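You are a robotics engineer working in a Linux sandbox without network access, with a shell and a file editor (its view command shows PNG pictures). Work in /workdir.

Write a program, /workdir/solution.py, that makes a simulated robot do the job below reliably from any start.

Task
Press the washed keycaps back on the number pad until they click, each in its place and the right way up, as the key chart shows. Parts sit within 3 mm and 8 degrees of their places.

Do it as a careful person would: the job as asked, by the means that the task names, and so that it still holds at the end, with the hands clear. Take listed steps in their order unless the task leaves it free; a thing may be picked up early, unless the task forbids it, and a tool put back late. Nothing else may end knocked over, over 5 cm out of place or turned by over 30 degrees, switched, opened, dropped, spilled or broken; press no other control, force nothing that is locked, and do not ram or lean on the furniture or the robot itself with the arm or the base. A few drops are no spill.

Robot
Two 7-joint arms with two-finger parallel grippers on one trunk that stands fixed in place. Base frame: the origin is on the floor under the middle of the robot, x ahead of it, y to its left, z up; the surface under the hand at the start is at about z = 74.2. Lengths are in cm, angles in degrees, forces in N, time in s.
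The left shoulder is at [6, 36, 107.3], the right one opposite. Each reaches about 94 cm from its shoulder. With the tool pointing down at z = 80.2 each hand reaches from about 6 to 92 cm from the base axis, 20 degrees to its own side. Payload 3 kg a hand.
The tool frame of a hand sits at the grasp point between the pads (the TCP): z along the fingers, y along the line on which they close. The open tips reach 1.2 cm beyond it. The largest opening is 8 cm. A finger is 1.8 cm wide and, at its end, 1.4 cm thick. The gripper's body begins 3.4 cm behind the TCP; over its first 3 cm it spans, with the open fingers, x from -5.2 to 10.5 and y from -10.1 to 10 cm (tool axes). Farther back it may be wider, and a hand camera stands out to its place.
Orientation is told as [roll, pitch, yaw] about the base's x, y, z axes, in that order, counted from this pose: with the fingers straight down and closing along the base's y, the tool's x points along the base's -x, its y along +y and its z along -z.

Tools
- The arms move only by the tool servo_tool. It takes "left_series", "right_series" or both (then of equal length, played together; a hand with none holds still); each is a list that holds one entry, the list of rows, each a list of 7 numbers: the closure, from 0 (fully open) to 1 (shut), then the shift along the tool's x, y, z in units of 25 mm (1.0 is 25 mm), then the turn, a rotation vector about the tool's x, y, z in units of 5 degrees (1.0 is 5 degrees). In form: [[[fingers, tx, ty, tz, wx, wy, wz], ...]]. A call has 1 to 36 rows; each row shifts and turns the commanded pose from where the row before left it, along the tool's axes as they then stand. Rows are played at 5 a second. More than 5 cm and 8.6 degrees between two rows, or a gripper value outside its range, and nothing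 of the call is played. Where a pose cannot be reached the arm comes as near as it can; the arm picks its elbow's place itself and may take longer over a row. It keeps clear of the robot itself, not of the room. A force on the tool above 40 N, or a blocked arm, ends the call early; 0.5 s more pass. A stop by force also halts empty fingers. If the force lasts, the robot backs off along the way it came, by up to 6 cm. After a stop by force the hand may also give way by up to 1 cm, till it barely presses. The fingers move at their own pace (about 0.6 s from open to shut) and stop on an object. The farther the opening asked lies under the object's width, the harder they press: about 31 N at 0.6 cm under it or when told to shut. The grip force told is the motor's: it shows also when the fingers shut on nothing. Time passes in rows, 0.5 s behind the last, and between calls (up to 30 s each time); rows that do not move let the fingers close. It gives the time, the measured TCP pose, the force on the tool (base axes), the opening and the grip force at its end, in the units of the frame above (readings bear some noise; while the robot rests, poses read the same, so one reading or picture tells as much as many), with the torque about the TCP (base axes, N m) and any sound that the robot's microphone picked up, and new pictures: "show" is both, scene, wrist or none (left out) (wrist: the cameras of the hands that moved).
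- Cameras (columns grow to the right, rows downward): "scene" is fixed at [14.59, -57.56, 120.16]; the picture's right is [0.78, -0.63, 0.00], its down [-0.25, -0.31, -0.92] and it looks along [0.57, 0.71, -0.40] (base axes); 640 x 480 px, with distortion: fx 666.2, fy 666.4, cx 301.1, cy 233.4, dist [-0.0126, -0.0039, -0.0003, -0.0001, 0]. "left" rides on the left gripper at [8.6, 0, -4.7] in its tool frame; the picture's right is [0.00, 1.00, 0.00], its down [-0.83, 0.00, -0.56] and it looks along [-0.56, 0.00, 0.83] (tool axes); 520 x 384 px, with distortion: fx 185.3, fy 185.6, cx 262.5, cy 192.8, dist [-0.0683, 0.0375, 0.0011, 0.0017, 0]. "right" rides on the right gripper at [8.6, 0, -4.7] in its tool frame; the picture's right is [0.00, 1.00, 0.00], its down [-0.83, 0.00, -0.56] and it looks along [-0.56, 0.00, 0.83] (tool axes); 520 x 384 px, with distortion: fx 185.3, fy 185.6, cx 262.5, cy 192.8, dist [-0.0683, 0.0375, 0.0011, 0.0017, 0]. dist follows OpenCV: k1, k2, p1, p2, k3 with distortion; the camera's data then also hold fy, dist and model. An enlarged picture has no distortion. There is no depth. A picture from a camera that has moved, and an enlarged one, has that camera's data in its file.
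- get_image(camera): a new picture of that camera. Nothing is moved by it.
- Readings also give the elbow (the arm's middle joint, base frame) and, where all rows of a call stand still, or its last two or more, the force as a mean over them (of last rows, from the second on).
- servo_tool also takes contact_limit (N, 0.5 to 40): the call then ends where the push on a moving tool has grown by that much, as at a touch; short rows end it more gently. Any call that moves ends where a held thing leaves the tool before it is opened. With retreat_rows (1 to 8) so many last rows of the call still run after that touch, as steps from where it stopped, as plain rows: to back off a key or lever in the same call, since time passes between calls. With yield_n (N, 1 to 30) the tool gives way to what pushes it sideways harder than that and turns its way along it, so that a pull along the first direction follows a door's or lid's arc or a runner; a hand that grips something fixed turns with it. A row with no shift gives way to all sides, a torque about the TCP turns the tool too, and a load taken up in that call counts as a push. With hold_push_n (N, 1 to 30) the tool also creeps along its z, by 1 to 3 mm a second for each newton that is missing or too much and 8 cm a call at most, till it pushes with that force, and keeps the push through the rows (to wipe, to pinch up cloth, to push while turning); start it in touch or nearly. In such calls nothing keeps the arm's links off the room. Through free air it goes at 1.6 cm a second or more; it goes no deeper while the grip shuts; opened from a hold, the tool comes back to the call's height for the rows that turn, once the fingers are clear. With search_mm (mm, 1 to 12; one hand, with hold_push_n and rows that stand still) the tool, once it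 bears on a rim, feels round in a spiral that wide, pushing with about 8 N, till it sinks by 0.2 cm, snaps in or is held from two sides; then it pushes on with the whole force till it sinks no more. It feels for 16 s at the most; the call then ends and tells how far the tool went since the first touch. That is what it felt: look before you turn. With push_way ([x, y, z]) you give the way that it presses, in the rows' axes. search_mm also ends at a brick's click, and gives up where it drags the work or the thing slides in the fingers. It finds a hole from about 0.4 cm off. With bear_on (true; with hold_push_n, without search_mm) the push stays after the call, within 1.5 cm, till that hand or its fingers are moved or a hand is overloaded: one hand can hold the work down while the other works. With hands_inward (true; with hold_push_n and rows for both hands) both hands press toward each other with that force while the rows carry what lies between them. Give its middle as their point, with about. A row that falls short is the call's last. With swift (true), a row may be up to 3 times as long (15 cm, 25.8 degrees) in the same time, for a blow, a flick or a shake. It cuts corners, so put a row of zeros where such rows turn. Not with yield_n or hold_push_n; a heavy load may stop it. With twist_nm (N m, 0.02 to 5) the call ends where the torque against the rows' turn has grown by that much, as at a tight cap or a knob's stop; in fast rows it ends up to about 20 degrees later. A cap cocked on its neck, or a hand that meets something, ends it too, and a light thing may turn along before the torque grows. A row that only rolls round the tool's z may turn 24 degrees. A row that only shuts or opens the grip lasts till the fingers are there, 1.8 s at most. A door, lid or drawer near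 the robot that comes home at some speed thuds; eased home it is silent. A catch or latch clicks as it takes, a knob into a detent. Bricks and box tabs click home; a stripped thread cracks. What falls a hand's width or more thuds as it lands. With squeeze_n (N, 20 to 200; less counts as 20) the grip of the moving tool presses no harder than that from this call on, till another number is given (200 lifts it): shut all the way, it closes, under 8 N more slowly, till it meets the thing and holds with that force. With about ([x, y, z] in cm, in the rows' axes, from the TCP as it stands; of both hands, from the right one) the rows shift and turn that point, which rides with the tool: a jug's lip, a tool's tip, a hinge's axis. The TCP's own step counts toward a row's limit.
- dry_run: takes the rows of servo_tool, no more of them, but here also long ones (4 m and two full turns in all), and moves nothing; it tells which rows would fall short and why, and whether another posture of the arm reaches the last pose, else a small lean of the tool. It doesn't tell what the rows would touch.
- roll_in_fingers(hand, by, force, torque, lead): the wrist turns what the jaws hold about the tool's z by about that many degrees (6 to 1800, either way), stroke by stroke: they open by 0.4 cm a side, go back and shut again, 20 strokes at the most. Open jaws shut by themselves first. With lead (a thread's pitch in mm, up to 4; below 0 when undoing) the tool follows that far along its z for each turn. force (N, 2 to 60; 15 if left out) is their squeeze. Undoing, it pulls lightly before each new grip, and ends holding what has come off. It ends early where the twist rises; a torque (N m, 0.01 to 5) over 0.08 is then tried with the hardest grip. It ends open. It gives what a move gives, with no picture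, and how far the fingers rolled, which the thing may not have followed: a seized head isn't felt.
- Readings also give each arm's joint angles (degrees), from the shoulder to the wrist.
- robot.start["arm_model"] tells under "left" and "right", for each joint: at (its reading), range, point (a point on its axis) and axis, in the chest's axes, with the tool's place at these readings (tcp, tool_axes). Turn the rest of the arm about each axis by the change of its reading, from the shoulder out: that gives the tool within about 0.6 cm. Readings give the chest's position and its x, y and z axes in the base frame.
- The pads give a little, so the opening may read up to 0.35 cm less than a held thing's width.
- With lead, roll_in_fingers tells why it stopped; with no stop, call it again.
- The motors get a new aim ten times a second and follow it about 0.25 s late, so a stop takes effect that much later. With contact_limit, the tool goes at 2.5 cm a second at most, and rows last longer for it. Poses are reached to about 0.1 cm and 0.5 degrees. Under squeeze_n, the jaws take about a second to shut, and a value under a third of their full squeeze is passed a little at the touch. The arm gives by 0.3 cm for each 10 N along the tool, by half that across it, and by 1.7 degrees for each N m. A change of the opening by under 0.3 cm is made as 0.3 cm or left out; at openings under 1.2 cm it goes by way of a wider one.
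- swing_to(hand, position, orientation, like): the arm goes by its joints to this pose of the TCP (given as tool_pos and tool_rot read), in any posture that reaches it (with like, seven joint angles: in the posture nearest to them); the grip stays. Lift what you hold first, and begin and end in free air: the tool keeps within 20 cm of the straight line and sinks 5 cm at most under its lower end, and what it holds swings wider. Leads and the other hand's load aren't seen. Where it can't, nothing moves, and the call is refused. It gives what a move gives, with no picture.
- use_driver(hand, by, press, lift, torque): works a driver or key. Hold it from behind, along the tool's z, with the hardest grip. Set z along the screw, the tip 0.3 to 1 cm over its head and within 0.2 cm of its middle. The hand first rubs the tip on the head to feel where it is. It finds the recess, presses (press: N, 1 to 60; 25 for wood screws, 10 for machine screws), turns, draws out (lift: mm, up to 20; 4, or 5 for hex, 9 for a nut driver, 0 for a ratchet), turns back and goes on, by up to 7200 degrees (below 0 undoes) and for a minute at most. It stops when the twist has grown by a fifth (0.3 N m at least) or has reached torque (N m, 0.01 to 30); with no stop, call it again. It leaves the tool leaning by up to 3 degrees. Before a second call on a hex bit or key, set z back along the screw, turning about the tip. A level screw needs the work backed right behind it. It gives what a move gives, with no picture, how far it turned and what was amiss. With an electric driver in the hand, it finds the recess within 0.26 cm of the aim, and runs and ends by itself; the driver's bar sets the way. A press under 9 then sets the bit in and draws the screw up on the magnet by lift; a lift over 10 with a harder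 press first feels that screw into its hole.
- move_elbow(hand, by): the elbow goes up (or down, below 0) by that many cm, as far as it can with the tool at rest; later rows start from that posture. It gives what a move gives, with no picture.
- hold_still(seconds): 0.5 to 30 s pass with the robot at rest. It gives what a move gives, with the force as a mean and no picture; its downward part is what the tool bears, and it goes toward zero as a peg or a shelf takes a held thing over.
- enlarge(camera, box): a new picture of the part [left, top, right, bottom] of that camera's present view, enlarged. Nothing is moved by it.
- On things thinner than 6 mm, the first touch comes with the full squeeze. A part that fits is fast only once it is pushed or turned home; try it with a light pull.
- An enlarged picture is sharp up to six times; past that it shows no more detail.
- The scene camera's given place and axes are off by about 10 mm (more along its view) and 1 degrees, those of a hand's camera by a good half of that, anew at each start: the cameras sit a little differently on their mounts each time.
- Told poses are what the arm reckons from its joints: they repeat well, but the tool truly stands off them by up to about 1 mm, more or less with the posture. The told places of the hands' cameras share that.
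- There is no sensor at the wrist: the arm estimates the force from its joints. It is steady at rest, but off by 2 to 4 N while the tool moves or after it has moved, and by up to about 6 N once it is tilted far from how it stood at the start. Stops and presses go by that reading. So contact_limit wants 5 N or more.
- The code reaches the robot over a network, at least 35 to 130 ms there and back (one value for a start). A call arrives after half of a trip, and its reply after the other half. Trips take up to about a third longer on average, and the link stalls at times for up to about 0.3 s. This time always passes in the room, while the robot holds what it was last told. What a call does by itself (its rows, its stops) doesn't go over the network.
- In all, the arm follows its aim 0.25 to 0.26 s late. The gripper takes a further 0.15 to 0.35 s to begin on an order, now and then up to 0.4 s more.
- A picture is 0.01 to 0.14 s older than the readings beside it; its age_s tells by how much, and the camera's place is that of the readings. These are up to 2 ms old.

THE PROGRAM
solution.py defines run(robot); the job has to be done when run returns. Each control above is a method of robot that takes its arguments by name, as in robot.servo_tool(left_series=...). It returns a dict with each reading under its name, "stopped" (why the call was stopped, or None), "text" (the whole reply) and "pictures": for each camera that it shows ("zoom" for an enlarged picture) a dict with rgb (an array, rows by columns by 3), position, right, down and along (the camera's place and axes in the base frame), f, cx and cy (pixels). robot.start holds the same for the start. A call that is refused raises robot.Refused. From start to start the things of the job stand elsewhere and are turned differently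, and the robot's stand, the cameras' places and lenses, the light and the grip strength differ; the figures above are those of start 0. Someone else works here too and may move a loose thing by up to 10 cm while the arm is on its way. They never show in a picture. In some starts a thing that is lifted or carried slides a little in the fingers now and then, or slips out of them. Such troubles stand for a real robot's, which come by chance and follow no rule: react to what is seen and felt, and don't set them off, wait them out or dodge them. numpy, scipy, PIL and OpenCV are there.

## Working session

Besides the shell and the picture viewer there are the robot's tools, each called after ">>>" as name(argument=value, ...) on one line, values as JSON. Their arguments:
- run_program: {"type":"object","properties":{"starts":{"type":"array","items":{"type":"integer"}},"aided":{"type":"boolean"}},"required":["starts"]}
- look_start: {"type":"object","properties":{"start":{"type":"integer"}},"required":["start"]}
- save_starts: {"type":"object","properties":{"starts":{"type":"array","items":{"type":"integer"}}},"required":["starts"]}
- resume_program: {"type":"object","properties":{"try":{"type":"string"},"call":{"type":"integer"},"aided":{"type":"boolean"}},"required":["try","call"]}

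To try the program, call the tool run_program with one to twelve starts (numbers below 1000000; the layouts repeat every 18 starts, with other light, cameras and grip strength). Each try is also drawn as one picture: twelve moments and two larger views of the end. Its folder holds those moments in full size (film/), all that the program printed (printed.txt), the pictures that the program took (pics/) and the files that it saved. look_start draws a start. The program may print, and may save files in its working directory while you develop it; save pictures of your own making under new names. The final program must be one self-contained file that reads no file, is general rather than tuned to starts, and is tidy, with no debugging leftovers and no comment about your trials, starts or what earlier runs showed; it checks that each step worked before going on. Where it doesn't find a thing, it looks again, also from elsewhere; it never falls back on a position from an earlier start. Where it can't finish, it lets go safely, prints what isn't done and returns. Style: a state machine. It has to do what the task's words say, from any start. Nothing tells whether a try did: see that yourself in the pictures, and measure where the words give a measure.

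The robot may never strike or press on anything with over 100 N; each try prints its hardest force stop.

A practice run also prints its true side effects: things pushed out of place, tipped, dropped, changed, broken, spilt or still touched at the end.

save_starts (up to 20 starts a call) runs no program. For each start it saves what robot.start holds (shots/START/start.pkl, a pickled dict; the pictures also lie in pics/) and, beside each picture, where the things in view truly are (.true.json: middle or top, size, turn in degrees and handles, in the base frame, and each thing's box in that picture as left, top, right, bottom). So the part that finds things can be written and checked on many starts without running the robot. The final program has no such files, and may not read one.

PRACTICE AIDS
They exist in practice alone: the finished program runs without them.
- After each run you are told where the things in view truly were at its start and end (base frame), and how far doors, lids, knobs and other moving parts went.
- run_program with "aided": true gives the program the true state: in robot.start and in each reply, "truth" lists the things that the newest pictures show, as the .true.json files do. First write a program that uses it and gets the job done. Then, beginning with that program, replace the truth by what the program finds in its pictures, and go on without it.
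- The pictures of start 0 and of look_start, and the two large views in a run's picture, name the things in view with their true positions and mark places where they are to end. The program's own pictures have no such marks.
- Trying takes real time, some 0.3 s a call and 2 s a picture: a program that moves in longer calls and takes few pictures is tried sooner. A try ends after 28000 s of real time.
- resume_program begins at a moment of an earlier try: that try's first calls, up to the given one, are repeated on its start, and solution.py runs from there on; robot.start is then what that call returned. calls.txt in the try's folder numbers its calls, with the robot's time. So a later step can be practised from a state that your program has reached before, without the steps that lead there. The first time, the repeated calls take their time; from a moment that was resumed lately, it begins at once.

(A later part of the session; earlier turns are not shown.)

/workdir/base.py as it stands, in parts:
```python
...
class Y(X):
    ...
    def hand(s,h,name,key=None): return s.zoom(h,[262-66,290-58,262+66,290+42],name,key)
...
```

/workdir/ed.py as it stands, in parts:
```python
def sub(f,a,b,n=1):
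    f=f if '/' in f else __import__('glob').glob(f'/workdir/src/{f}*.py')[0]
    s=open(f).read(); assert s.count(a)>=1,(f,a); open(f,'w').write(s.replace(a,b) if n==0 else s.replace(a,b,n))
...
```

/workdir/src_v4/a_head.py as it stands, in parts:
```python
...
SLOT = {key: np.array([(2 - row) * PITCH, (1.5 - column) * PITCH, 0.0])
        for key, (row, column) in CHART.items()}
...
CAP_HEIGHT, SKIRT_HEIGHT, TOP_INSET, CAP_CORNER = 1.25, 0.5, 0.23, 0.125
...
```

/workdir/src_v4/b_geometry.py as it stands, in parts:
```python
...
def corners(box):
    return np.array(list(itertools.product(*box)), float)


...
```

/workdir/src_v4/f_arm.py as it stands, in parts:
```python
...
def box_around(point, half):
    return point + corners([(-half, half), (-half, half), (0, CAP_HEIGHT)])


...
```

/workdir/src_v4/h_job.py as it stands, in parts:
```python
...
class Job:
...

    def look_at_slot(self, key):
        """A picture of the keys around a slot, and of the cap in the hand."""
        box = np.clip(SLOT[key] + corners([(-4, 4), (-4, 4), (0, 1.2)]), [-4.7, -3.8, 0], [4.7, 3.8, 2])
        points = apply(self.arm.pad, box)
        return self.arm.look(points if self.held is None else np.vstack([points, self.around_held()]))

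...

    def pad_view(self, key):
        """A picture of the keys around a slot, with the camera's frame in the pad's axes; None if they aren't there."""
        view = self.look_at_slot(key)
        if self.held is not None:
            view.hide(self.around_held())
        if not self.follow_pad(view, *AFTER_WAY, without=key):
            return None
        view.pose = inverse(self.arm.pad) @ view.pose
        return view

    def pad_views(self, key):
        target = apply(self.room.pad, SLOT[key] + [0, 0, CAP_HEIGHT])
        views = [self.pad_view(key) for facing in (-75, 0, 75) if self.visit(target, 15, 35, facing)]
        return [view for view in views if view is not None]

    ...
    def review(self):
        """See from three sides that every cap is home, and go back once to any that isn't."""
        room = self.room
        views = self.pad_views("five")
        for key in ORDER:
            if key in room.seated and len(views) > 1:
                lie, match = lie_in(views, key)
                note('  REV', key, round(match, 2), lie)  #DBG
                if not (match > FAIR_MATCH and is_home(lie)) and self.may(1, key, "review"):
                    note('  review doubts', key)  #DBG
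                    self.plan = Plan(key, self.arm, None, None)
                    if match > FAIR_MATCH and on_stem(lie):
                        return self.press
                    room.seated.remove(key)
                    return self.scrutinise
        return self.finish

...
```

View /workdir/v/a.png

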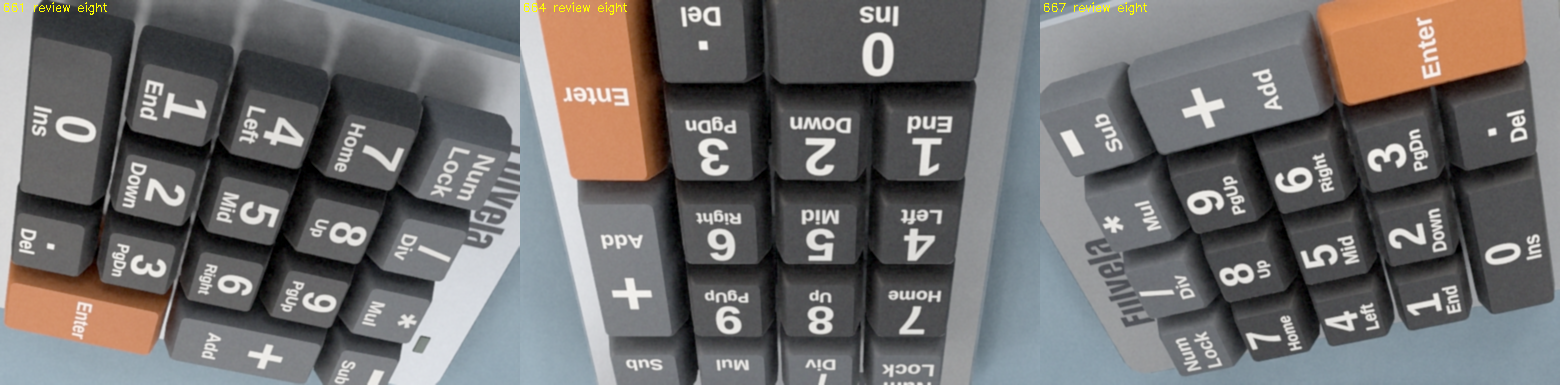

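```bash
cd /workdir && PYTHONPATH=. python3 - <<'EOF'
from ed import *
sub('h_','''    def look_at_slot(self, key):
        """A picture of the keys around a slot, and of the cap in the hand."""
        box = np.clip(SLOT[key] + corners([(-4, 4), (-4, 4), (0, 1.2)]), [-4.7, -3.8, 0], [4.7, 3.8, 2])
''','''    def look_at_slot(self, key, span=4):
        """A picture of the keys this far around a slot, and of the cap in the hand."""
        box = np.clip(box_around(SLOT[key], span), [-4.7, -3.8, 0], [4.7, 3.8, CAP_HEIGHT])
''')
sub('h_','''    def pad_view(self, key):''','''    def pad_view(self, key, span=4):''')
sub('h_','''        view = self.look_at_slot(key)
        if self.held is not None:''','''        view = self.look_at_slot(key, span)
        if self.held is not None:''')
sub('h_','''    def pad_views(self, key):''','''    def pad_views(self, key, span=4):''')
sub('h_','views = [self.pad_view(key) for facing','views = [self.pad_view(key, span) for facing')
sub('h_','self.pad_views("five")','self.pad_views("five", span=5)')
EOF
cat src/b_geometry.py src/c_view.py src/d_caps.py | grep -v '#DBG$'; head -12 src/a_legends.py | cut -c1-150; tail -22 src/a_legends.py | cut -c1-150
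```

```text
# ---------------------------------------------------------------- geometry

FINGERS_DOWN = np.diag([-1.0, 1.0, -1.0])


def frame(position=(0, 0, 0), rotation=np.eye(3)):
    matrix = np.eye(4)
    matrix[:3, :3], matrix[:3, 3] = rotation, position
    return matrix


def euler(roll, pitch, yaw):
    return Rotation.from_euler("xyz", [roll, pitch, yaw], degrees=True).as_matrix()


def level(position, yaw):
    return frame(position, euler(0, 0, yaw))


def upright(place):
    return level(place[:3, 3], heading(place[:, 0]))


def nudge(change):
    """The frame for a shift and a rotation vector."""
    return frame(change[:3], Rotation.from_rotvec(change[3:], degrees=True).as_matrix())


def difference(first, second):
    """The nudge that takes the first frame to the second, in the axes of the first."""
    step = inverse(first) @ second
    return np.r_[step[:3, 3], Rotation.from_matrix(step[:3, :3]).as_rotvec(degrees=True)]


def inverse(matrix):
    return frame(-matrix[:3, 3] @ matrix[:3, :3], matrix[:3, :3].T)


def apply(matrix, points):
    return np.asarray(points, float) @ matrix[:3, :3].T + matrix[:3, 3]


def tool_frame(pose):
    return frame(pose[:3], euler(*pose[3:]) @ FINGERS_DOWN)


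def tool_pose(matrix, near_yaw):
    angles = Rotation.from_matrix(matrix[:3, :3] @ FINGERS_DOWN).as_euler("xyz", degrees=True)
    return np.r_[matrix[:3, 3], angles[:2], near_yaw + wrap(angles[2] - near_yaw)]


def wrap(angle):
    return (angle + 180.0) % 360.0 - 180.0


def heading(vector):
    return np.degrees(np.arctan2(vector[1], vector[0]))


def direction(angle):
    return np.array([np.cos(np.radians(angle)), np.sin(np.radians(angle)), 0.0])


def tilt_of(matrix):
    return np.degrees(np.arccos(np.clip(matrix[2, 2], -1, 1)))


def apart(first, second):
    """Distance seen from above."""
    return float(np.hypot(first[0] - second[0], first[1] - second[1]))


def triangulate(eyes, points):
    """The point nearest to the lines of sight; along them it stays near the points."""
    rays = np.subtract(points, eyes)
    rays /= np.linalg.norm(rays, axis=1)[:, None]
    across = 1.01 * np.eye(3) - rays[:, :, None] * rays[:, None]
    return np.linalg.solve(across.sum(axis=0), np.einsum("kij,kj->i", across, points))


def middle_of(cap):
    return apply(cap, [0, 0, CAP_HEIGHT / 2])


def resting(key):
    """A cap on its stem before it is pressed, in the pad's axes."""
    return frame(SLOT[key] + [0, 0, UNSNAPPED])


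def corners(box):
    return np.array(list(itertools.product(*box)), float)


def box_gaps(points, place, box):
    box = np.array(box)
    return (np.abs(apply(inverse(place), points) - box.mean(axis=1)) - np.ptp(box, axis=1) / 2).max(axis=1)


def cap_vertices(key):
    points = []
    for height, inset in CAP_PROFILE:
        for quarter in range(4):
            middle = np.sign(direction(45 + 90 * quarter)[:2]) * (CAP_HALF[key] - inset - CAP_CORNER)
            for angle in (0, 30, 60, 90):
                points.append([*(middle + CAP_CORNER * direction(90 * quarter + angle)[:2]), height])
    return np.array(points)


CAP_SHAPE = {key: cap_vertices(key) for key in CHART}


# ---------------------------------------------------------------- pictures and fitting

def camera_frame(picture):
    axes = np.stack([picture["right"], picture["down"], picture["along"]], axis=1)
    return frame(picture["position"], Rotation.from_matrix(axes).as_matrix())


class View:
    """An undistorted picture; mount leads from the camera's told frame to its true one."""

    def __init__(self, picture, told, mount):
        self.rgb = picture["rgb"].astype(np.float32)
        self.told = told
        self.pose = self.told @ mount
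        self.focal = float(picture["f"])
        self.centre = np.array([picture["cx"], picture["cy"]], float)
        self.size = np.array(self.rgb.shape[1::-1])
        smooth = cv2.GaussianBlur(self.rgb, (0, 0), 0.8)
        self.red = smooth[..., 0] - smooth[..., 1:].max(axis=2)
        self.tone = 16.0 * np.sqrt(smooth + 4.0)
        self.grey = smooth.mean(axis=2)
        self.dusk = 50.0 * np.log(self.grey + 8.0)  # brings out what is dark
        self.hidden = np.zeros(self.rgb.shape[:2], np.uint8)

    def seen(self, thing):
        """A frame of the base, in the camera's axes."""
        return inverse(self.pose) @ thing

    def pixels(self, seen, points):
        local = apply(seen, points)
        return local[..., :2] / np.maximum(local[..., 2:], 0.1) * self.focal + self.centre

    def project(self, points):
        return self.pixels(inverse(self.pose), points)

    def scale(self, seen):
        """Pixels for each cm at a thing."""
        return self.focal / max(seen[2, 3], 1.0)

    def on_plane(self, pixels, height):
        rays = np.c_[(pixels - self.centre) / self.focal, np.ones(len(pixels))] @ self.pose[:3, :3].T
        origin = self.pose[:3, 3]
        return origin + rays * ((height - origin[2]) / rays[:, 2:])

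    def hide(self, points, margin=3):
        """Rule out the pixels behind a convex body."""
        hull = cv2.convexHull(np.clip(self.project(points), -5000, 5000).astype(np.int32))
        cv2.fillConvexPoly(self.hidden, hull, 1)
        cv2.polylines(self.hidden, [hull], True, 1, 2 * margin)

    def shows(self, pixels, margin=2):
        inside = ((pixels >= margin) & (pixels < self.size - 1 - margin)).all(axis=-1)
        index = np.clip(np.round(pixels), 0, self.size - 1).astype(int)
        return inside & (self.hidden[index[..., 1], index[..., 0]] == 0)


def sample(image, pixels):
    return cv2.remap(image, pixels.astype(np.float32), None, cv2.INTER_LINEAR,
                     borderMode=cv2.BORDER_REPLICATE)


class Term:
    """What a picture tells of some points of a thing; called with the thing's frame, it gives the misfits."""

    def __init__(self, view, points, weights, pixels, expected, match=0.0):
        self.view, self.points, self.weights, self.pixels = view, points, weights, pixels
        self.expected, self.match = expected, match

    def __call__(self, seen):
        return ((self.view.pixels(seen, self.points) - self.pixels) * self.weights).sum(axis=1)

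    def met(self, seen):
        return int((np.abs(self(seen)) < 2).sum())


def no_term(view, expected=0):
    return Term(view, np.zeros((0, 3)), np.zeros((0, 2)), np.zeros((0, 2)), expected)


def edge_term(view, seen, points, normals, image, reach, least):
    """The strongest edges along the normals: falling ones in a plain image, any in a coloured one."""
    pixels = view.pixels(seen, points)
    shown = view.shows(pixels)
    if not shown.any():
        return no_term(view)
    points, pixels, normals = points[shown], pixels[shown], normals[shown]
    span = int(np.ceil(2 * max(reach * view.scale(seen), 1.5))) + 3
    steps = np.arange(-span, span + 1) / 2
    line = pixels[:, None] + normals[:, None] * steps[:, None]
    along = np.c_[-normals[:, 1], normals[:, 0]][:, None]
    profile = sum(sample(image, line + side * along) for side in (-1.5, 0, 1.5)) / 3
    slope = profile[:, :-4] - profile[:, 4:]
    slope = slope if image.ndim == 2 else np.linalg.norm(slope, axis=2)
    peak = slope[:, 1:-1].argmax(axis=1) + 1
    before, best, after = (slope[np.arange(len(peak)), peak + k] for k in (-1, 0, 1))
    fine = 0.25 * (before - after) / np.minimum(before - 2 * best + after, -1e-6)
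    good = (best > least) & (best >= before) & (best >= after)
    found = pixels + normals * (steps[peak + 2] + fine)[:, None]
    return Term(view, points[good], normals[good] / EDGE_NOISE, found[good], len(points))


def solve(misfits, start, spread, rounds=3):
    """Robust Gauss-Newton; each parameter has a prior of this spread around zero."""
    values, spread = np.array(start, float), np.asarray(spread, float)
    free = np.flatnonzero(spread > 0)
    for _ in range(rounds):
        misfit = misfits(values)
        slopes = np.stack([(misfits(values + 1e-2 * np.eye(len(values))[k]) - misfit) / 1e-2
                           for k in free], axis=1)
        weighted = slopes / (1.0 + misfit ** 2)[:, None]
        normal = weighted.T @ slopes + np.diag(spread[free] ** -2.0)
        values[free] -= np.linalg.solve(normal, weighted.T @ misfit + values[free] / spread[free] ** 2)
    return values


def refine(guess, spread, views, features, reaches):
    """Fit a thing's frame; features(view, seen, reach) gives its misfit terms in a view."""
    change = np.zeros(6)
    for reach in reaches:
        terms = [(view.seen(guess), term) for view in views
                 for term in features(view, view.seen(guess @ nudge(change)), reach)]

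        def misfits(values):
            step = nudge(values)
            return np.concatenate([term(seen @ step) for seen, term in terms])

        change = solve(misfits, change, spread)
    return guess @ nudge(change)


# ---------------------------------------------------------------- the pad

def slider_edges(view, seen, reach, keys=KEYS):
    """The outlines of the red sliders, where they aren't hidden by their stems or seen at a flat angle."""
    if not keys:
        return no_term(view)
    sides = np.array([direction(angle) for angle in (0, 90, 180, 270)]).repeat(6, axis=0)
    tangents = np.c_[-sides[:, 1], sides[:, 0], sides[:, 2]]
    outline = SLIDER_HALF * (sides + tangents * np.tile([-0.75, -0.5, -0.2, 0.2, 0.5, 0.75], 4)[:, None])
    slots = np.array([SLOT[key] for key in keys]).repeat(len(outline), axis=0)
    outline, sides, tangents = (np.tile(each, (len(keys), 1)) for each in (outline, sides, tangents))
    rays = inverse(seen)[:3, 3] - slots - outline
    passing = outline[:, None] + (rays / rays[:, 2:])[:, None] * np.linspace(0, STEM_HEIGHT, 6)[:, None]
    clear = np.linalg.norm(passing[..., :2], axis=2).min(axis=1) > STEM_HALF + 0.07
    clear &= np.abs((rays * sides).sum(axis=1) / rays[:, 2] + 0.4) < 1.4
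    points, sides, tangents = (slots + outline)[clear], sides[clear], tangents[clear]
    pixels = view.pixels(seen, points)
    along = view.pixels(seen, points + 0.01 * tangents) - pixels
    normals = np.c_[along[:, 1], -along[:, 0]] / np.linalg.norm(along, axis=1)[:, None]
    normals *= np.sign(((view.pixels(seen, points + 0.01 * sides) - pixels) * normals).sum(axis=1))[:, None]
    return edge_term(view, seen, points, normals, view.red, reach, 6.0)


def red_spots(view):
    """The middles of the red spots in a picture, in pixels."""
    smooth = cv2.GaussianBlur(view.rgb, (0, 0), 1.0)
    red, green, blue = smooth.transpose(2, 0, 1)
    mask = (view.red > 12) & (red > 1.35 * np.maximum(green, blue)) & (green - blue < 0.2 * (red - blue))
    mask = cv2.morphologyEx((mask & (view.hidden == 0)).astype(np.uint8), cv2.MORPH_CLOSE, np.ones((3, 3)))
    _, _, stats, middles = cv2.connectedComponentsWithStats(mask)
    areas = stats[1:, cv2.CC_STAT_AREA]
    large = areas > 0.25 * np.median(areas[areas >= 6]) if (areas >= 6).any() else areas >= 6
    return middles[1:][large]


def match_grid(view, height, yaws):
    """Lay the key grid over the red spots: (sliders met, the pad's frame as this view has it)."""
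    spots = red_spots(view)
    if len(spots) < 3:
        return 0, None
    grid = np.array([SLOT[key][:2] for key in KEYS])
    best = (np.inf,)
    for level_z in height + np.arange(-1.5, 1.6, 0.5):
        found = view.on_plane(spots, level_z + 0.1)[:, :2]
        anchors = found[np.argsort(np.linalg.norm(found - np.median(found, axis=0), axis=1))[:3]]
        for yaw in yaws:
            turned = grid @ euler(0, 0, yaw)[:2, :2].T
            shifts = (anchors[:, None] - turned).reshape(-1, 2)
            gaps = np.linalg.norm((shifts[:, None] + turned)[:, :, None] - found, axis=3)
            cost = np.minimum(gaps.min(axis=2), 0.6).sum(axis=1)
            if cost.min() < best[0]:
                best = (cost.min(), gaps[cost.argmin()], level([*shifts[cost.argmin()], level_z], yaw))
    _, gaps, guess = best
    met = gaps.min(axis=1) < 0.6
    points = np.c_[grid[met], np.full(met.sum(), 0.1)]
    targets = spots[gaps.argmin(axis=1)[met]]
    seen = view.seen(guess)
    change = solve(lambda values: (view.pixels(seen @ nudge(values), points) - targets).ravel() / 3,
                   np.zeros(6), [1, 1, 1, 1, 1, 5], rounds=6)
    return int(met.sum()), guess @ nudge(change)


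def fit_mount(views, sights):
    """From the pad as each view has it: the camera's mount, the pad's frame, the share of edges met."""
    def unpack(values):
        return nudge(values[:6]), first @ nudge(np.r_[values[6:9], 0, 0, values[9]])

    def seen_in(values):
        mount, pad = unpack(values)
        return [inverse(view.told @ mount) @ pad for view in views]

    first = upright(sights[0])
    spread = [0.8, 0.8, 0.8, 1, 1, 1, 3, 3, 3, 5]
    grid = np.array([SLOT[key] for key in KEYS])
    targets = [view.project(apply(sight, grid)) for view, sight in zip(views, sights)]
    values = np.zeros(10)
    for noise in (60, 10, 2):
        values = solve(lambda v: np.concatenate([(view.pixels(seen, grid) - target).ravel() / noise
                                                 for view, seen, target in zip(views, seen_in(v), targets)]),
                       values, spread, rounds=4)
    for reach in (0.15, 0.08, 0.06):
        terms = [slider_edges(view, seen, reach) for view, seen in zip(views, seen_in(values))]
        values = solve(lambda v: np.concatenate([term(seen) for term, seen in zip(terms, seen_in(v))]),
                       values, spread)
    met = sum(term.met(seen) for term, seen in zip(terms, seen_in(values)))
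    return *unpack(values), met / max(sum(term.expected for term in terms), 1)


# ---------------------------------------------------------------- the caps

# A flat side of a cap: its picture, the place of each dot, its half size, and 1 for the top or -1 for the underside.
Face = namedtuple("Face", "image points half side")
FACE_DOTS, COARSE_DOTS = 50, 25  # to the cm


def plane_grid(shape, dots, height):
    """Points of a level plane in rows that run to the right, the first row foremost."""
    x, y = np.meshgrid(*(((count - 1) / 2 - np.arange(count)) / dots for count in shape), indexing="ij")
    return np.dstack([x, y, np.full(x.shape, height)])


def legend_image(key, dots):
    bits = np.unpackbits(np.frombuffer(zlib.decompress(base64.b64decode(LEGEND_BITS)), np.uint8))
    bitmap = bits.reshape(len(CHART), 220, 136)[list(CHART).index(key)].astype(np.float32)
    bitmap = (bitmap if CAP_HALF[key][0] > 1 else bitmap[46:-46])[:, 4:-4]
    return cv2.resize(bitmap, None, fx=dots / 100, fy=dots / 100, interpolation=cv2.INTER_AREA)


def legend_face(key):
    image = legend_image(key, FACE_DOTS)
    return Face(image, plane_grid(image.shape, FACE_DOTS, LEGEND_HEIGHT), CAP_HALF[key] - TOP_INSET - 0.02, 1)


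def under_face(key):
    """The rim and the socket, which are lighter than the hollow."""
    points = plane_grid(np.round(2 * CAP_HALF[key] * FACE_DOTS).astype(int), FACE_DOTS, 0.0)
    rim = (np.abs(points[..., :2]) > CAP_HALF[key] - CAP_WALL).any(axis=2)
    aside = np.abs(points[..., :2]).max(axis=2)
    points[..., 2] = np.interp(aside, [0.42, 0.68], [SOCKET_DEPTH, 0])
    image = rim + 0.8 * (np.abs(aside - SOCKET_HALF) < 0.055)
    return Face(image.astype(np.float32), points, CAP_HALF[key] - 0.02, -1)


LEGENDS = {key: legend_face(key) for key in CHART}
UNDERSIDES = {key: under_face(key) for key in CHART}
COARSE_LEGENDS = {key: cv2.GaussianBlur(legend_image(key, COARSE_DOTS), (0, 0), 1.0) for key in CHART}


def unshaded(image, shown, blur):
    """An image less its broad light and shade."""
    weight = shown.astype(np.float32)
    broad, share = (cv2.GaussianBlur(each, (0, 0), blur) for each in (image * weight, weight))
    return image - broad / (share + 1e-3)


def face_term(view, seen, reach, face, shift=(0, 0, 0)):
    """How a face of a cap lies against its look in the picture; match is their correlation."""
    points = face.points + shift
    sight = inverse(seen)[:3, 3] - points
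    if face.side * sight[0, 0, 2] < 0.15 * np.linalg.norm(sight[0, 0]):
        return no_term(view)
    pixels = view.pixels(seen, points)
    blurred_with = face.points - 0.04 * sight / np.abs(sight[..., 2:])
    shown = view.shows(pixels) & (np.abs(blurred_with[..., :2]) < face.half).all(axis=2)
    if shown.mean() < 0.5:
        return no_term(view)
    blur = max(reach * FACE_DOTS / 2.5, 0.8)
    pattern = cv2.GaussianBlur(face.image, (0, 0), np.hypot(blur, FACE_DOTS / view.scale(seen)))
    near = shown & (ndimage.maximum_filter(pattern, 9) > 0.1)
    slope = np.stack(np.gradient(pattern), axis=2)
    image = cv2.GaussianBlur(sample(view.grey if face.side > 0 else view.dusk, pixels), (0, 0), blur)
    image, pattern = (unshaded(each, shown, 7 + 2.5 * blur) for each in (image, pattern))
    if near.sum() < 50 or image[near].std() < 0.3:
        return no_term(view)
    match = float(np.corrcoef(image[near], pattern[near])[0, 1])
    image = (image - image[near].mean()) / image[near].std() * pattern[near].std() + pattern[near].mean()
    used = near & (np.linalg.norm(slope, axis=2) > 0.06 / blur)
    used[1::2], used[:, 1::2] = False, False
    stretch = np.stack(np.gradient(pixels, axis=(0, 1)), axis=2)[used]
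    slope = np.linalg.solve(stretch, slope[used][..., None])[..., 0]
    found = pixels[used] - slope * ((image - pattern)[used] / (slope ** 2).sum(axis=1))[:, None]
    return Term(view, points[used], slope / FACE_NOISE, found, int(used.sum()), match)


def outline_term(view, seen, reach, vertices):
    """The outline of a convex body."""
    pixels = view.pixels(seen, vertices)
    hull = cv2.convexHull(pixels.astype(np.float32), returnPoints=False)[:, 0]
    points, normals = [], []
    for first, second in zip(hull, np.roll(hull, -1)):
        along = pixels[second] - pixels[first]
        length = np.linalg.norm(along)
        count = int(round(length / view.scale(seen) / 0.05))
        for share in (np.arange(count) + 0.5) / max(count, 1):
            points.append(vertices[first] + share * (vertices[second] - vertices[first]))
            normals.append([along[1] / length, -along[0] / length])
    return edge_term(view, seen, np.reshape(points, (-1, 3)), np.reshape(normals, (-1, 2)), view.tone, reach, 4.0)


def fit_cap(view, key, guess, spread, reaches=(0.15, 0.1, 0.06, 0.04, 0.03, 0.03)):
    """A cap's frame from its legend and outline, and how well the legend matches."""
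    def features(view, seen, reach):
        return [face_term(view, seen, reach, LEGENDS[key]), outline_term(view, seen, reach, CAP_SHAPE[key])]

    place = refine(guess, spread, [view], features, reaches)
    return place, face_term(view, view.seen(place), 0.03, LEGENDS[key]).match


def fit_legend(views, key, guess, spread, reaches=(0.15, 0.1, 0.05, 0.03)):
    """The same from the legend alone, for a cap whose outline is lost among other things."""
    def features(view, seen, reach):
        return [face_term(view, seen, reach, LEGENDS[key])]

    place = refine(guess, spread, views, features, reaches)
    return place, np.median([features(view, view.seen(place), 0.03)[0].match for view in views])


def legend_guesses(view, keys, around, radius, turns):
    """Where each legend fits best near this frame, in its plane: (correlation, key, frame), best first."""
    size = int(2 * (radius + 1.2) * COARSE_DOTS)
    grid = plane_grid((size, size), COARSE_DOTS, LEGEND_HEIGHT)
    smooth = cv2.GaussianBlur(view.grey, (0, 0), max(0.4 * view.scale(view.seen(around)) / COARSE_DOTS, 0.1))
    kernel = cv2.getStructuringElement(cv2.MORPH_ELLIPSE, (9, 9))
    best = {}
    for turn in turns:
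        turned = around @ level([0, 0, 0], turn)
        pixels = view.pixels(view.seen(turned), grid)
        print_only = cv2.morphologyEx(sample(smooth, pixels), cv2.MORPH_TOPHAT, kernel) * view.shows(pixels)
        print_only = cv2.GaussianBlur(print_only, (0, 0), 0.9)
        for key in keys:
            legend = COARSE_LEGENDS[key]
            scores = cv2.matchTemplate(print_only, legend, cv2.TM_CCOEFF_NORMED)
            scores *= cv2.matchTemplate(print_only, legend, cv2.TM_CCORR) > 4 * legend.sum()
            _, score, _, (column, row) = cv2.minMaxLoc(scores)
            if key not in best or score > best[key][0]:
                shift = ((size - np.array(legend.shape)) / 2 - [row, column]) / COARSE_DOTS
                best[key] = (score, key, turned @ frame([*shift, 0]))
    return sorted(best.values(), key=lambda guess: -guess[0])


def read_cap(view, keys, around, radius, spread, turns=range(0, 360, 8)):
    """Which of these caps lies near this frame, legend up: (key, frame), or (None, None)."""
    fits = [(*fit_cap(view, key, guess, spread), key)
            for score, key, guess in legend_guesses(view, keys, around, radius, turns)[:3] if score > 0.45]
    place, match, key = max(fits, key=lambda fit: fit[1], default=(None, 0, None))
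    return (key, place) if match > LEAST_MATCH else (None, None)


def fit_pad(view, guess, spread, seated, empty, reaches):
    """The pad's frame from the legends of the seated caps and the bare sliders, and the points met.

    None count as met unless most of those in view are, since the sliders alone also fit a key farther on.
    """
    low_view = copy.copy(view)
    low_view.hidden = view.hidden.copy()
    for key in set(CHART) - set(empty):
        low_view.hide(apply(guess, CAP_SHAPE[key] + SLOT[key]))

    def features(view, seen, reach):
        legends = [face_term(view, seen, reach, LEGENDS[key], SLOT[key] + [0, 0, SEAT]) for key in seated]
        return [slider_edges(low_view, seen, reach, empty),
                *(term if term.match > 0.6 else no_term(view, term.expected) for term in legends)]

    pad = refine(guess, spread, [view], features, reaches)
    terms = features(view, view.seen(pad), 0.03)
    met = sum(term.met(view.seen(pad)) for term in terms)
    return pad, met if met > LEAST_SHARE * sum(term.expected for term in terms) else 0


def pad_guesses(view, before, seated):
    """Frames that the pad may have been moved to, from the legends on it and from its bare sliders."""
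    turns = np.arange(-48, 49, 6)
    guesses = [cap @ frame(-SLOT[key] - [0, 0, SEAT])
               for _, key, cap in legend_guesses(view, seated, before @ frame([0, 0, SEAT]), 15, turns)[:3]]
    _, grid = match_grid(view, before[2, 3], heading(before[:, 0]) + turns)
    return guesses + ([] if grid is None else [level([*grid[:2, 3], before[2, 3]], heading(grid[:, 0]))])


def lie_in(views, key):
    """From views in the pad's axes: the nudge from a cap that rests on its stem to the real one, and the match."""
    guesses = [legend_guesses(view, [key], resting(key), 0.6, range(-16, 17, 8))[0][2] for view in views]
    cap, match = max((fit_legend(views, key, guess, [0.3, 0.3, 0.05 * len(views), 10, 10, 10]) for guess in guesses),
                     key=lambda fit: fit[1])
    return difference(resting(key), cap), match


def on_stem(lie, leeway=1.0):
    return np.linalg.norm(lie[:3]) < 0.25 * leeway and (np.abs(lie[3:]) < np.multiply([4.5, 4.5, 7.2], leeway)).all()


def is_home(lie):
    return on_stem(lie) and UNSNAPPED + lie[2] < SEAT + 0.05

# The legends in the order of CHART: a bitmap of 220 by 136 dots for each, 100 dots to the cm.
LEGEND_BITS = """
eNrt3bGS3DaaAGBg4Vtc4DIudHAl7CNcqEA1eJV7BIcOppqcmmBCvcHOowjaCRT6DdaYUqBQUDk4uAwBB5BNEv8PqtktT0uaMf6yy/KnniYJgB
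z8JAgQ0qJFixYPFoFQCyASBoDGHoNm6Ec0/oTZBLsC/5H/JLTsB3DMSi30TtnOFGB2nYv5Z+lHP0IXP0aXwYcJIoK38c0I3R6u4rUfQM3A9nA9
Agl0BFnBHQLxdgv4b1vA/sAQE8gCKAayBkaV0CXoIAgXS1BWRAQ8vi9BJvhlBuKJsCy+NLsJ9s2oxWeEMKvA7dcDaXJtFhA94TE1TalHYDH9dT
TCqD3wGImKNkE/QmpRvYout+Y9WKW7ay9M2INM3xbTeXLvJ0gNOdAg3k6gdP60F+/cBL24Tz8u3tsFPmSIpgAPgX8CLAaHv8OhrXzwCO4D2NNQ
HNwEMYMbjtbkox3LI0Y/l8dQYhk+xr577/ZlmoBPRSj3kEtd5kLO9ZMh14vI9ZKriuULnrLpv4RrbtqJ1aJFixYtWjy54BH3Gs8BMpwBlP8S0L
kzQLQPD7QG8/DAon544LF/eBA1PEBDPkfLVl+kZXfnaNnRPZKG/LhTe30IeCovBBFCTqLxJww6e1Chc4vqmhuBgXlxV9yM4yblpW9sCSlzvavA
cQiv3ZJlpj/t1mDZ+wG03wbZg63o3TYoAo5Fqwou4OFruQMFlCCAMk3gQakLLQBoDKmiioLm+QaJ5iUYwtFd1BYtWrRo0eIJBcUdePYAQM8ALx
I8B33vBKC3rV7HGwDd7/EWQowRpAHxKIingYr5bj8on4gORuEuvcTdcYk/oSJKLbqIMhq0G6kE30dUT+/gfvB4B7NEEa9hn1XGK7hnMlK4ZylZ
g58QgcDvYJ50sG/tiYK7/jO5gPCc/NjOzRYtlpjPOqmHp/d0BmVoPBUsOxkcj8yIKwDcprzx0+AFgssaXkG4kBWoDVAY5MUmBATCHwWyAO5qYE
Cfrnp+WXUD4atcbG2mEkdQiuNxZzPg7mjVYT1iXdEe7FePIMC3znJ/X0Jw9YRCogKP0si/baSR+lTYngl4DQTqv/d4mdVrWFEqvoQVpeItfiPz
FawohRMJhatB4Wr4BGgA7xEEUg2KVhDQLFYKT+SzAnrtddttQAkegwnemYDDOYgqMDWAox0broWJu4TTFiFgw+kBIBJQLxTXXHXO1dCtrfYb8L
nv8dXB4euHPXjJISsrBld3HZ5M9z2/xfhzWfcZXHlrRw5JJNXLTYYBmAbX9AJ0gp+I/4nvC0n2SlBvP3rhZpCplcYg/QKpDcVYgnjnolp+ZCfF
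nQvyxsybleLKeXmz7NgAYgGHwUoJ4A2Ga4t+5Ap/R5+28hrDXQaz7Gk6lhK6PcDDd2JKLAWRgvzufhYUTNqWm2nRVCnFN0zvTn4XnVUvSu9aN6
VFixYtWvyVo3qSVD2NkhiqfiGeqWRtPiWP0jUECkOHgOIuLsPAj4DfMNxjuMKAHoJxj0qMW/wJg6HH8FUe1zVosAErF4P43Y/wjAKpp/hGgK+D
f8QXZlGlrP184XMY/OmAvsPjraS//14Y0pWgpF2mmxsgOobAcwSB/x6Lraj7IGy37IdVOgijDkIfhIawkzWAPf1MUBtQ7NgExbH4DBYB/xgXCB
kiAlaCV2RH420//251P5DnZPf31lVp0aJFixZPM3i9+KIjOOXDaeTGGjLdQ60hQ3Dfsj8AYnNRmdVpeSVeVkRuzMJ78rS8uVcpTpyYlTzMapxd
DT2+jdDj2wg4PYm4xWy/bVzdvHB4q9Vk0AZvVeOkqMfNEG+1euBf3TJxZ9jq1rF2+EkJ3irBW12pg+1XwD2ulJNnuVI1oDl1u0cD1a4/majvJ9
RnsMFQnW3oRPAc3Ux0NJDOvKBWiGGWFepJurraC+bk7a0bIaVQXmUYdokOC3x6xZ2UE+SVShHoTnKvpAkzqAGGaXgz5CeWL/0FAPHyBYYLDM8u
Zb+HLsMtAv7vAnYZglwgDCDcBNSnHSuBJ9gxP0MqwnRwAGw6/AR2BsNSpu75An0qQuomGKqyM9QxI/oXrSvSokWLFi1ajIHXTlN1z6Z6xFmv8K
BxbvolloypXoW8jXCFGEcjXjIm4gVhOgwKQg+hw6t3qBpw1vjD6qjdk0HhvFLV9xWqzBN3ZDfySrny/NphMBg0gmreqyp/i2TzS6vNVjtW7XqV
RdflsZW8y807Ais3EU5bVOa/EeQ5ewDk49gGAZOzvgaw611928XggdMO5s0yL6oB7+WsvlzcHwC+etcpHLoYVJeLelEqsfZewcYtAfY4p0bqck
mIgM7psiaHoijvNOzBw7sh5b0bz80zIvtA+L6qHLPdP2Xf8VszQ4w5x5u+17EPGWQJLsPLeZUZ/tZ2Ge7dtNm3VmV4PcPdCHqGawzMQPAIPGF2
yEYncJ+AXQE071gowcdUQCWkg0vp5gIkgy2he5UuyaLfw/8Q8uNFSulZMQv3/16gy61Fw3GpDxu3Gsb6Bo3ftE5KixYtWrRo0aLFIw66svzl0C
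l8juHyEHgMbuwcT5D/l1kahhUO7AjixvOoO0c/7EH+GlI2m7rY+acHyKuG3u8XTt3DTZ7ZagSf11qI1/HaqWEymjxCUdjuKj9/GeY3ZcMjGzWC
L0GYEuRVfoZz5ybQGVJ2sA55swDcAWAQDNkAXoEVbL8fPkPIx7KHvFxDnzahJogD3E2bneAeQZcL2Y21P3yH0sqB9/9EWyayRYsWLVq0aNHimw
6Gl5VQ9QCwamGWIwb5Gvidp476PXIYMFyJJM8qCsATNC7YwUeLfBjk25eHgkb9imHU70kg8ajfh4BxKLE9CH0NvMGJsFXICM5S2Z/R6MTwEFQf
aNorjd8RdL4EesQjzu1nnv7gqb49C291Qamm5a0Wh6peca+fd9NHuqQMQ8dBuD0PMF0uTMKtkpYUNZUgv0zqC+jyy6QBfCI/aYcgLID7KIwqQS
d4VkIfhSEAunI6uhGKBjJAOYfZHjwECnes70gFxYxzI1AMRG3A8h7sHqTBn4ixArzroExJV5Y6TYX1gnSmdV1atGjRokWLFi2e/J2aHnXZ8Zjf
Jw0tvt0Qc8tkv4zJ95LhjKlLCUM7BqAxGAwWglUOguGexL4E5lk0JdCUq1oAQURXAgniLQKpPYIeQZ6ECEFAEP8s0KD+ReCxpKQSHi0Cng8Elh
g8llSmGIz4DYKGBZTyVFiEqW5pWcjjDZ++nRAtWnyN+H9AIhjA
"""
```

```bash
cd /workdir && cat src/d_find.py src/e_stray.py | grep -v '#DBG$'
```

```text
# ---------------------------------------------------------------- finding things on the table

MAP_STEP = 0.25
MAP = np.stack(np.meshgrid(np.arange(30, 112, MAP_STEP), np.arange(-62, 66, MAP_STEP), indexing="ij"), axis=2)


def map_of(view, image, height):
    """A picture laid onto a level plane, and where it shows that plane."""
    pixels = view.project(np.dstack([MAP, np.full(MAP.shape[:2], height)]))
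    return sample(image, pixels), view.shows(pixels)


def spot_pad(view):
    """Where most of the sliders' red is: (how much, its place)."""
    red, green, blue = view.rgb.transpose(2, 0, 1)
    redness = np.clip((red - green - 2 * np.abs(green - blue)) / (red + 20), 0, 1)
    plan, shown = map_of(view, redness, TABLE + SLIDER_HEIGHT)
    amount = cv2.GaussianBlur(plan * shown, (0, 0), 2.5 / MAP_STEP)
    best = np.unravel_index(amount.argmax(), amount.shape)
    return float(amount[best]), np.r_[MAP[best], TABLE + SLIDER_HEIGHT]


def board_pattern():
    """Points on the chart's board in the axes of its stand, with their lightness and orange."""
    up, left = (each.ravel() for each in np.meshgrid(np.arange(0.4, 25, 0.94), np.arange(-14.1, 14.2, 0.94)))
    middle = np.c_[up - BOARD_GRID_MIDDLE, left] * PITCH / BOARD_PITCH
    looks = np.tile([1.0, 0.0], (len(up), 1))
    looks[(np.abs(middle) < [2.6 * PITCH, 2.12 * PITCH]).all(axis=1), 0] = 0.5
    for key in CHART:
        looks[(np.abs(middle - SLOT[key][:2]) < CAP_HALF[key] - 0.03).all(axis=1)] = (
            (0.5, 1.0) if key == "enter" else (0.0, 0.0))
    lean = np.radians(BOARD_LEAN)
    return np.c_[up * np.sin(lean), left, up * np.cos(lean) + 0.2], looks


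def find_chart(views, pad):
    """The stand's frame (its origin under the middle of the board's lower edge) and the match."""
    points, looks = board_pattern()
    images = []
    for view in views:
        light = np.log(cv2.GaussianBlur(view.rgb, (0, 0), 1.2) + 12)
        images.append(np.dstack([light.mean(axis=2), 0.7 * np.clip(light[..., 0] - light[..., 2] - 0.4, 0, 2)]))

    def matches(places, yaw, every):
        total = 0
        for view, image in zip(views, images):
            pixels = view.project(places[:, None] + points[::every] @ euler(0, 0, yaw).T)
            total = total + correlation(sample(image, pixels), looks[::every], view.shows(pixels), 0.5)
        return total / len(views)

    place, yaw = np.r_[pad[:2, 3] + [22, 0], TABLE], 0.0
    for reach, step, turn, turn_step, every in ((24, 2, 48, 8, 7), (3, 0.75, 9, 3, 2), (0.8, 0.2, 3, 1, 1)):
        shifts = np.arange(-reach, reach + step / 2, step)
        places = place + np.array(list(itertools.product(shifts, shifts, [0])))
        yaws = yaw + np.arange(-turn, turn + 1, turn_step)
        scores = np.array([matches(places, each, every) for each in yaws])
        best = np.unravel_index(scores.argmax(), scores.shape)
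        place, yaw = places[best[1]], yaws[best[0]]
    return level(place, yaw), float(scores[best])


def correlation(values, pattern, shown, least_shown):
    """Of each row of values (rows, points, channels) with the pattern, over the points shown."""
    weight = shown[..., None].astype(np.float32)
    count = np.maximum(weight.sum(axis=1, keepdims=True), 1)
    values, pattern = ((each - (each * weight).sum(axis=1, keepdims=True) / count) * weight
                       for each in (values, pattern))
    norm = np.sqrt((values ** 2).sum(axis=(1, 2)) * (pattern ** 2).sum(axis=(1, 2))) + 1e-6
    return (values * pattern).sum(axis=(1, 2)) / norm * np.minimum(shown.mean(axis=1) / least_shown, 1)


def loose_spots(view, table):
    """The places of the cap-sized spots that stand out from the table around them."""
    plan, shown = map_of(view, cv2.GaussianBlur(view.rgb, (0, 0), 0.6), table + CAP_HEIGHT / 2)
    around = cv2.medianBlur(plan.astype(np.uint8), 2 * int(3.5 / MAP_STEP) + 1)
    contrast = np.log((plan + 10) / (around + 10.0))
    unlike = np.abs(contrast).max(axis=2) > 0.25
    labels, count = ndimage.label(ndimage.binary_opening(
        ndimage.binary_fill_holes(ndimage.binary_closing(unlike & shown)), np.ones((4, 4))))
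    spots = []
    for label in range(1, count + 1):
        patch = labels == label
        if (2.2 < patch.sum() * MAP_STEP ** 2 < 24 and shown[ndimage.binary_dilation(patch)].all()
                and np.percentile(contrast[patch, 2], 15) < -0.2):
            spots.append(np.r_[MAP[patch].mean(axis=0), table])
    return spots


# ---------------------------------------------------------------- a cap that lies any way up

# side: of the face that was seen from the eye.
Stray = namedtuple("Stray", "key cap side eye")
PATCH_DOTS = 14
PATCH = plane_grid((2 * PATCH_DOTS + 1,) * 2, PATCH_DOTS, 0.0).reshape(-1, 3)
PATCH = PATCH[np.linalg.norm(PATCH, axis=1) < 1.0]
SLANTS = [(slant, way) for slant, ways in ((0, 1), (28, 4), (43, 7), (55, 10), (64, 13))
          for way in np.arange(ways) * 180 / ways]


def face_looks(face):
    """A face as an eye far up the z axis sees it from many sides: rotations, patches, and masks for these."""
    sweep = 360 if face.side > 0 else 90 if face.half[0] == face.half[1] else 180
    rotations = np.array([euler(0, 0, way) @ euler(slant + 90 - 90 * face.side, 0, 0) @ euler(0, 0, spin)
                          for slant, way in SLANTS for spin in range(0, sweep, 10)])
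    depth = np.zeros((len(rotations), len(PATCH)))
    for _ in range(2):
        flat = PATCH[:, :2] - depth[..., None] * rotations[:, None, :2, 2]
        on_face = flat @ np.linalg.inv(rotations[:, :2, :2]).transpose(0, 2, 1)
        dots = (face.points[0, 0, :2] - on_face)[..., ::-1] * FACE_DOTS
        depth = sample(face.points[..., 2] - face.points[0, 0, 2], dots)
    masks = (np.abs(on_face) < face.half - 0.03).all(axis=2).astype(np.float32)
    patches = sample(cv2.GaussianBlur(face.image, (0, 0), 0.065 * FACE_DOTS), dots)
    patches = (patches - (patches * masks).sum(axis=1, keepdims=True) / masks.sum(axis=1, keepdims=True)) * masks
    return rotations, patches / np.linalg.norm(patches, axis=1, keepdims=True), masks


def face_guesses(view, face, looks, height, pad, count=5):
    """Frames of the cap for the places in a picture that look most like its face, if that is about this high."""
    rotations, patches, masks = looks
    eye = view.pose[:3, 3]
    scale = view.focal / np.linalg.norm(view.on_plane(view.size[None] / 2, height) - eye)
    grid = np.dstack(np.meshgrid(*(np.arange(0.4 * scale, size - 0.4 * scale, 0.1 * scale) for size in view.size)))
    places = view.on_plane(grid.reshape(-1, 2), height)
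    toward = (eye - places) / np.linalg.norm(eye - places, axis=1)[:, None]
    across = np.cross(view.pose[:3, 1], toward)
    across /= np.linalg.norm(across, axis=1)[:, None]
    axes = np.stack([across, np.cross(toward, across), toward], axis=2)
    image = cv2.GaussianBlur(view.grey if face.side > 0 else view.dusk, (0, 0), 0.05 * scale)
    scores, best = np.zeros(len(places)), np.zeros(len(places), int)
    for part in np.array_split(np.arange(len(places)), len(places) // 1000 + 1):
        pixels = view.project(places[part, None] + PATCH @ axes[part].transpose(0, 2, 1))
        seen, shown = sample(image, pixels), sample(view.hidden, pixels) == 0
        seen = (seen - np.ma.array(seen, mask=~shown).mean(axis=1, keepdims=True).filled(0).astype(np.float32)) * shown
        scatter = seen ** 2 @ masks.T - (seen @ masks.T) ** 2 / masks.sum(axis=1)
        fits = seen @ patches.T / np.sqrt(scatter + 1.0 * masks.sum(axis=1))
        scores[part], best[part] = fits.max(axis=1), fits.argmax(axis=1)
    for way in (0, 0.7, 1.4):
        scores *= box_gaps(places + way * toward, pad, CASE_BOX) > 0
    scores = scores.reshape(grid.shape[:2]) * view.shows(grid)
    peaks = np.flatnonzero((scores == ndimage.maximum_filter(scores, 9)) & (scores > 0))
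    guesses = []
    for peak in peaks[np.argsort(-scores.flat[peaks])][:count]:
        for flip in (np.eye(3), np.diag([1.0, 1.0, -1.0])):
            rotation = axes[peak] @ flip @ rotations[best[peak]] @ flip
            if face.side * rotation[2, 2] > 0.9 and height < pad[2, 3]:
                rotation = euler(90 - 90 * face.side, 0, heading(rotation[:, 0]))
            guesses.append(frame(places[peak], rotation) @ frame(-face.points[0, 0] * [0, 0, 1]))
    return guesses


def hide_known(view, caps):
    """Rule out the tops of those of these caps that are in plain view."""
    for key, place in caps.items():
        cap, match = fit_legend([view], key, place, [0.1, 0.1, 0.1, 0, 0, 0], (0.1, 0.05))
        if match > LEAST_MATCH:
            view.hide(apply(cap, CAP_SHAPE[key][CAP_SHAPE[key][:, 2] > 1]))


def fit_face(view, face, guess):
    """A cap's frame from one face in one view, which leaves its distance in doubt, and the match."""
    middle = face.points[0, 0] * [0, 0, 1]
    place = refine(guess @ frame(middle), [1, 1, 1, 12, 12, 12], [view],
                   lambda view, seen, reach: [face_term(view, seen, reach, face, -middle)],
                   (0.15, 0.1, 0.07, 0.05)) @ frame(-middle)
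    return place, face_term(view, view.seen(place), 0.03, face).match


def stray_guesses(views, keys, height, pad):
    """How one of these caps may lie at about this height, the likeliest first."""
    fits = []
    shapes = {tuple(sorted(CAP_HALF[key])): key for key in keys[::-1]}
    for key, face in [(key, LEGENDS[key]) for key in keys] + [(key, UNDERSIDES[key]) for key in shapes.values()]:
        looks = face_looks(face)
        for view in views:
            for guess in face_guesses(view, face, looks, height, pad):
                cap, match = fit_face(view, face, guess)
                fits.append((match - 0.06 * face.side, Stray(key, cap, face.side, view.pose[:3, 3])))
    return [stray for _, stray in sorted(fits, key=lambda fit: -fit[0])]


def fit_stray(views, stray):
    """Fit a guess to all views: (how strongly they back it, the fitted guess)."""
    def features(view, seen, reach):
        terms = [face_term(view, seen, reach, face) for face in (LEGENDS[stray.key], UNDERSIDES[stray.key])]
        return [term if term.match > 0.55 else no_term(view) for term in terms]

    def backing(cap, reach=0.12):
        return sum((term.match - 0.55) ** 2 for view in views
                   for term in features(view, view.seen(cap), reach) if term.match)

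    ray = (stray.cap[:3, 3] - stray.eye) / np.linalg.norm(stray.cap[:3, 3] - stray.eye)
    cap = max((frame(shift * ray) @ stray.cap for shift in sorted(np.arange(-1.2, 1.3, 0.15), key=abs)),
              key=lambda cap: round(backing(cap), 2))
    cap = max((cap @ level([0, 0, 0], turn) for turn in (0, 90, 180, 270)), key=backing)
    cap = refine(cap, [0.3, 0.3, 0.3, 10, 10, 10], views, features, (0.15, 0.1, 0.06, 0.04))
    return backing(cap, 0.04), stray._replace(cap=cap)


def rank_strays(views, guesses, room):
    """The fitted guesses for which there is room, with their backing, the best first."""
    fits = [fit_stray(views, guess) for guess in guesses]
    return sorted((fit for fit in fits if room.has_room(fit[1].cap, 0.15)), key=lambda fit: -fit[0])
```

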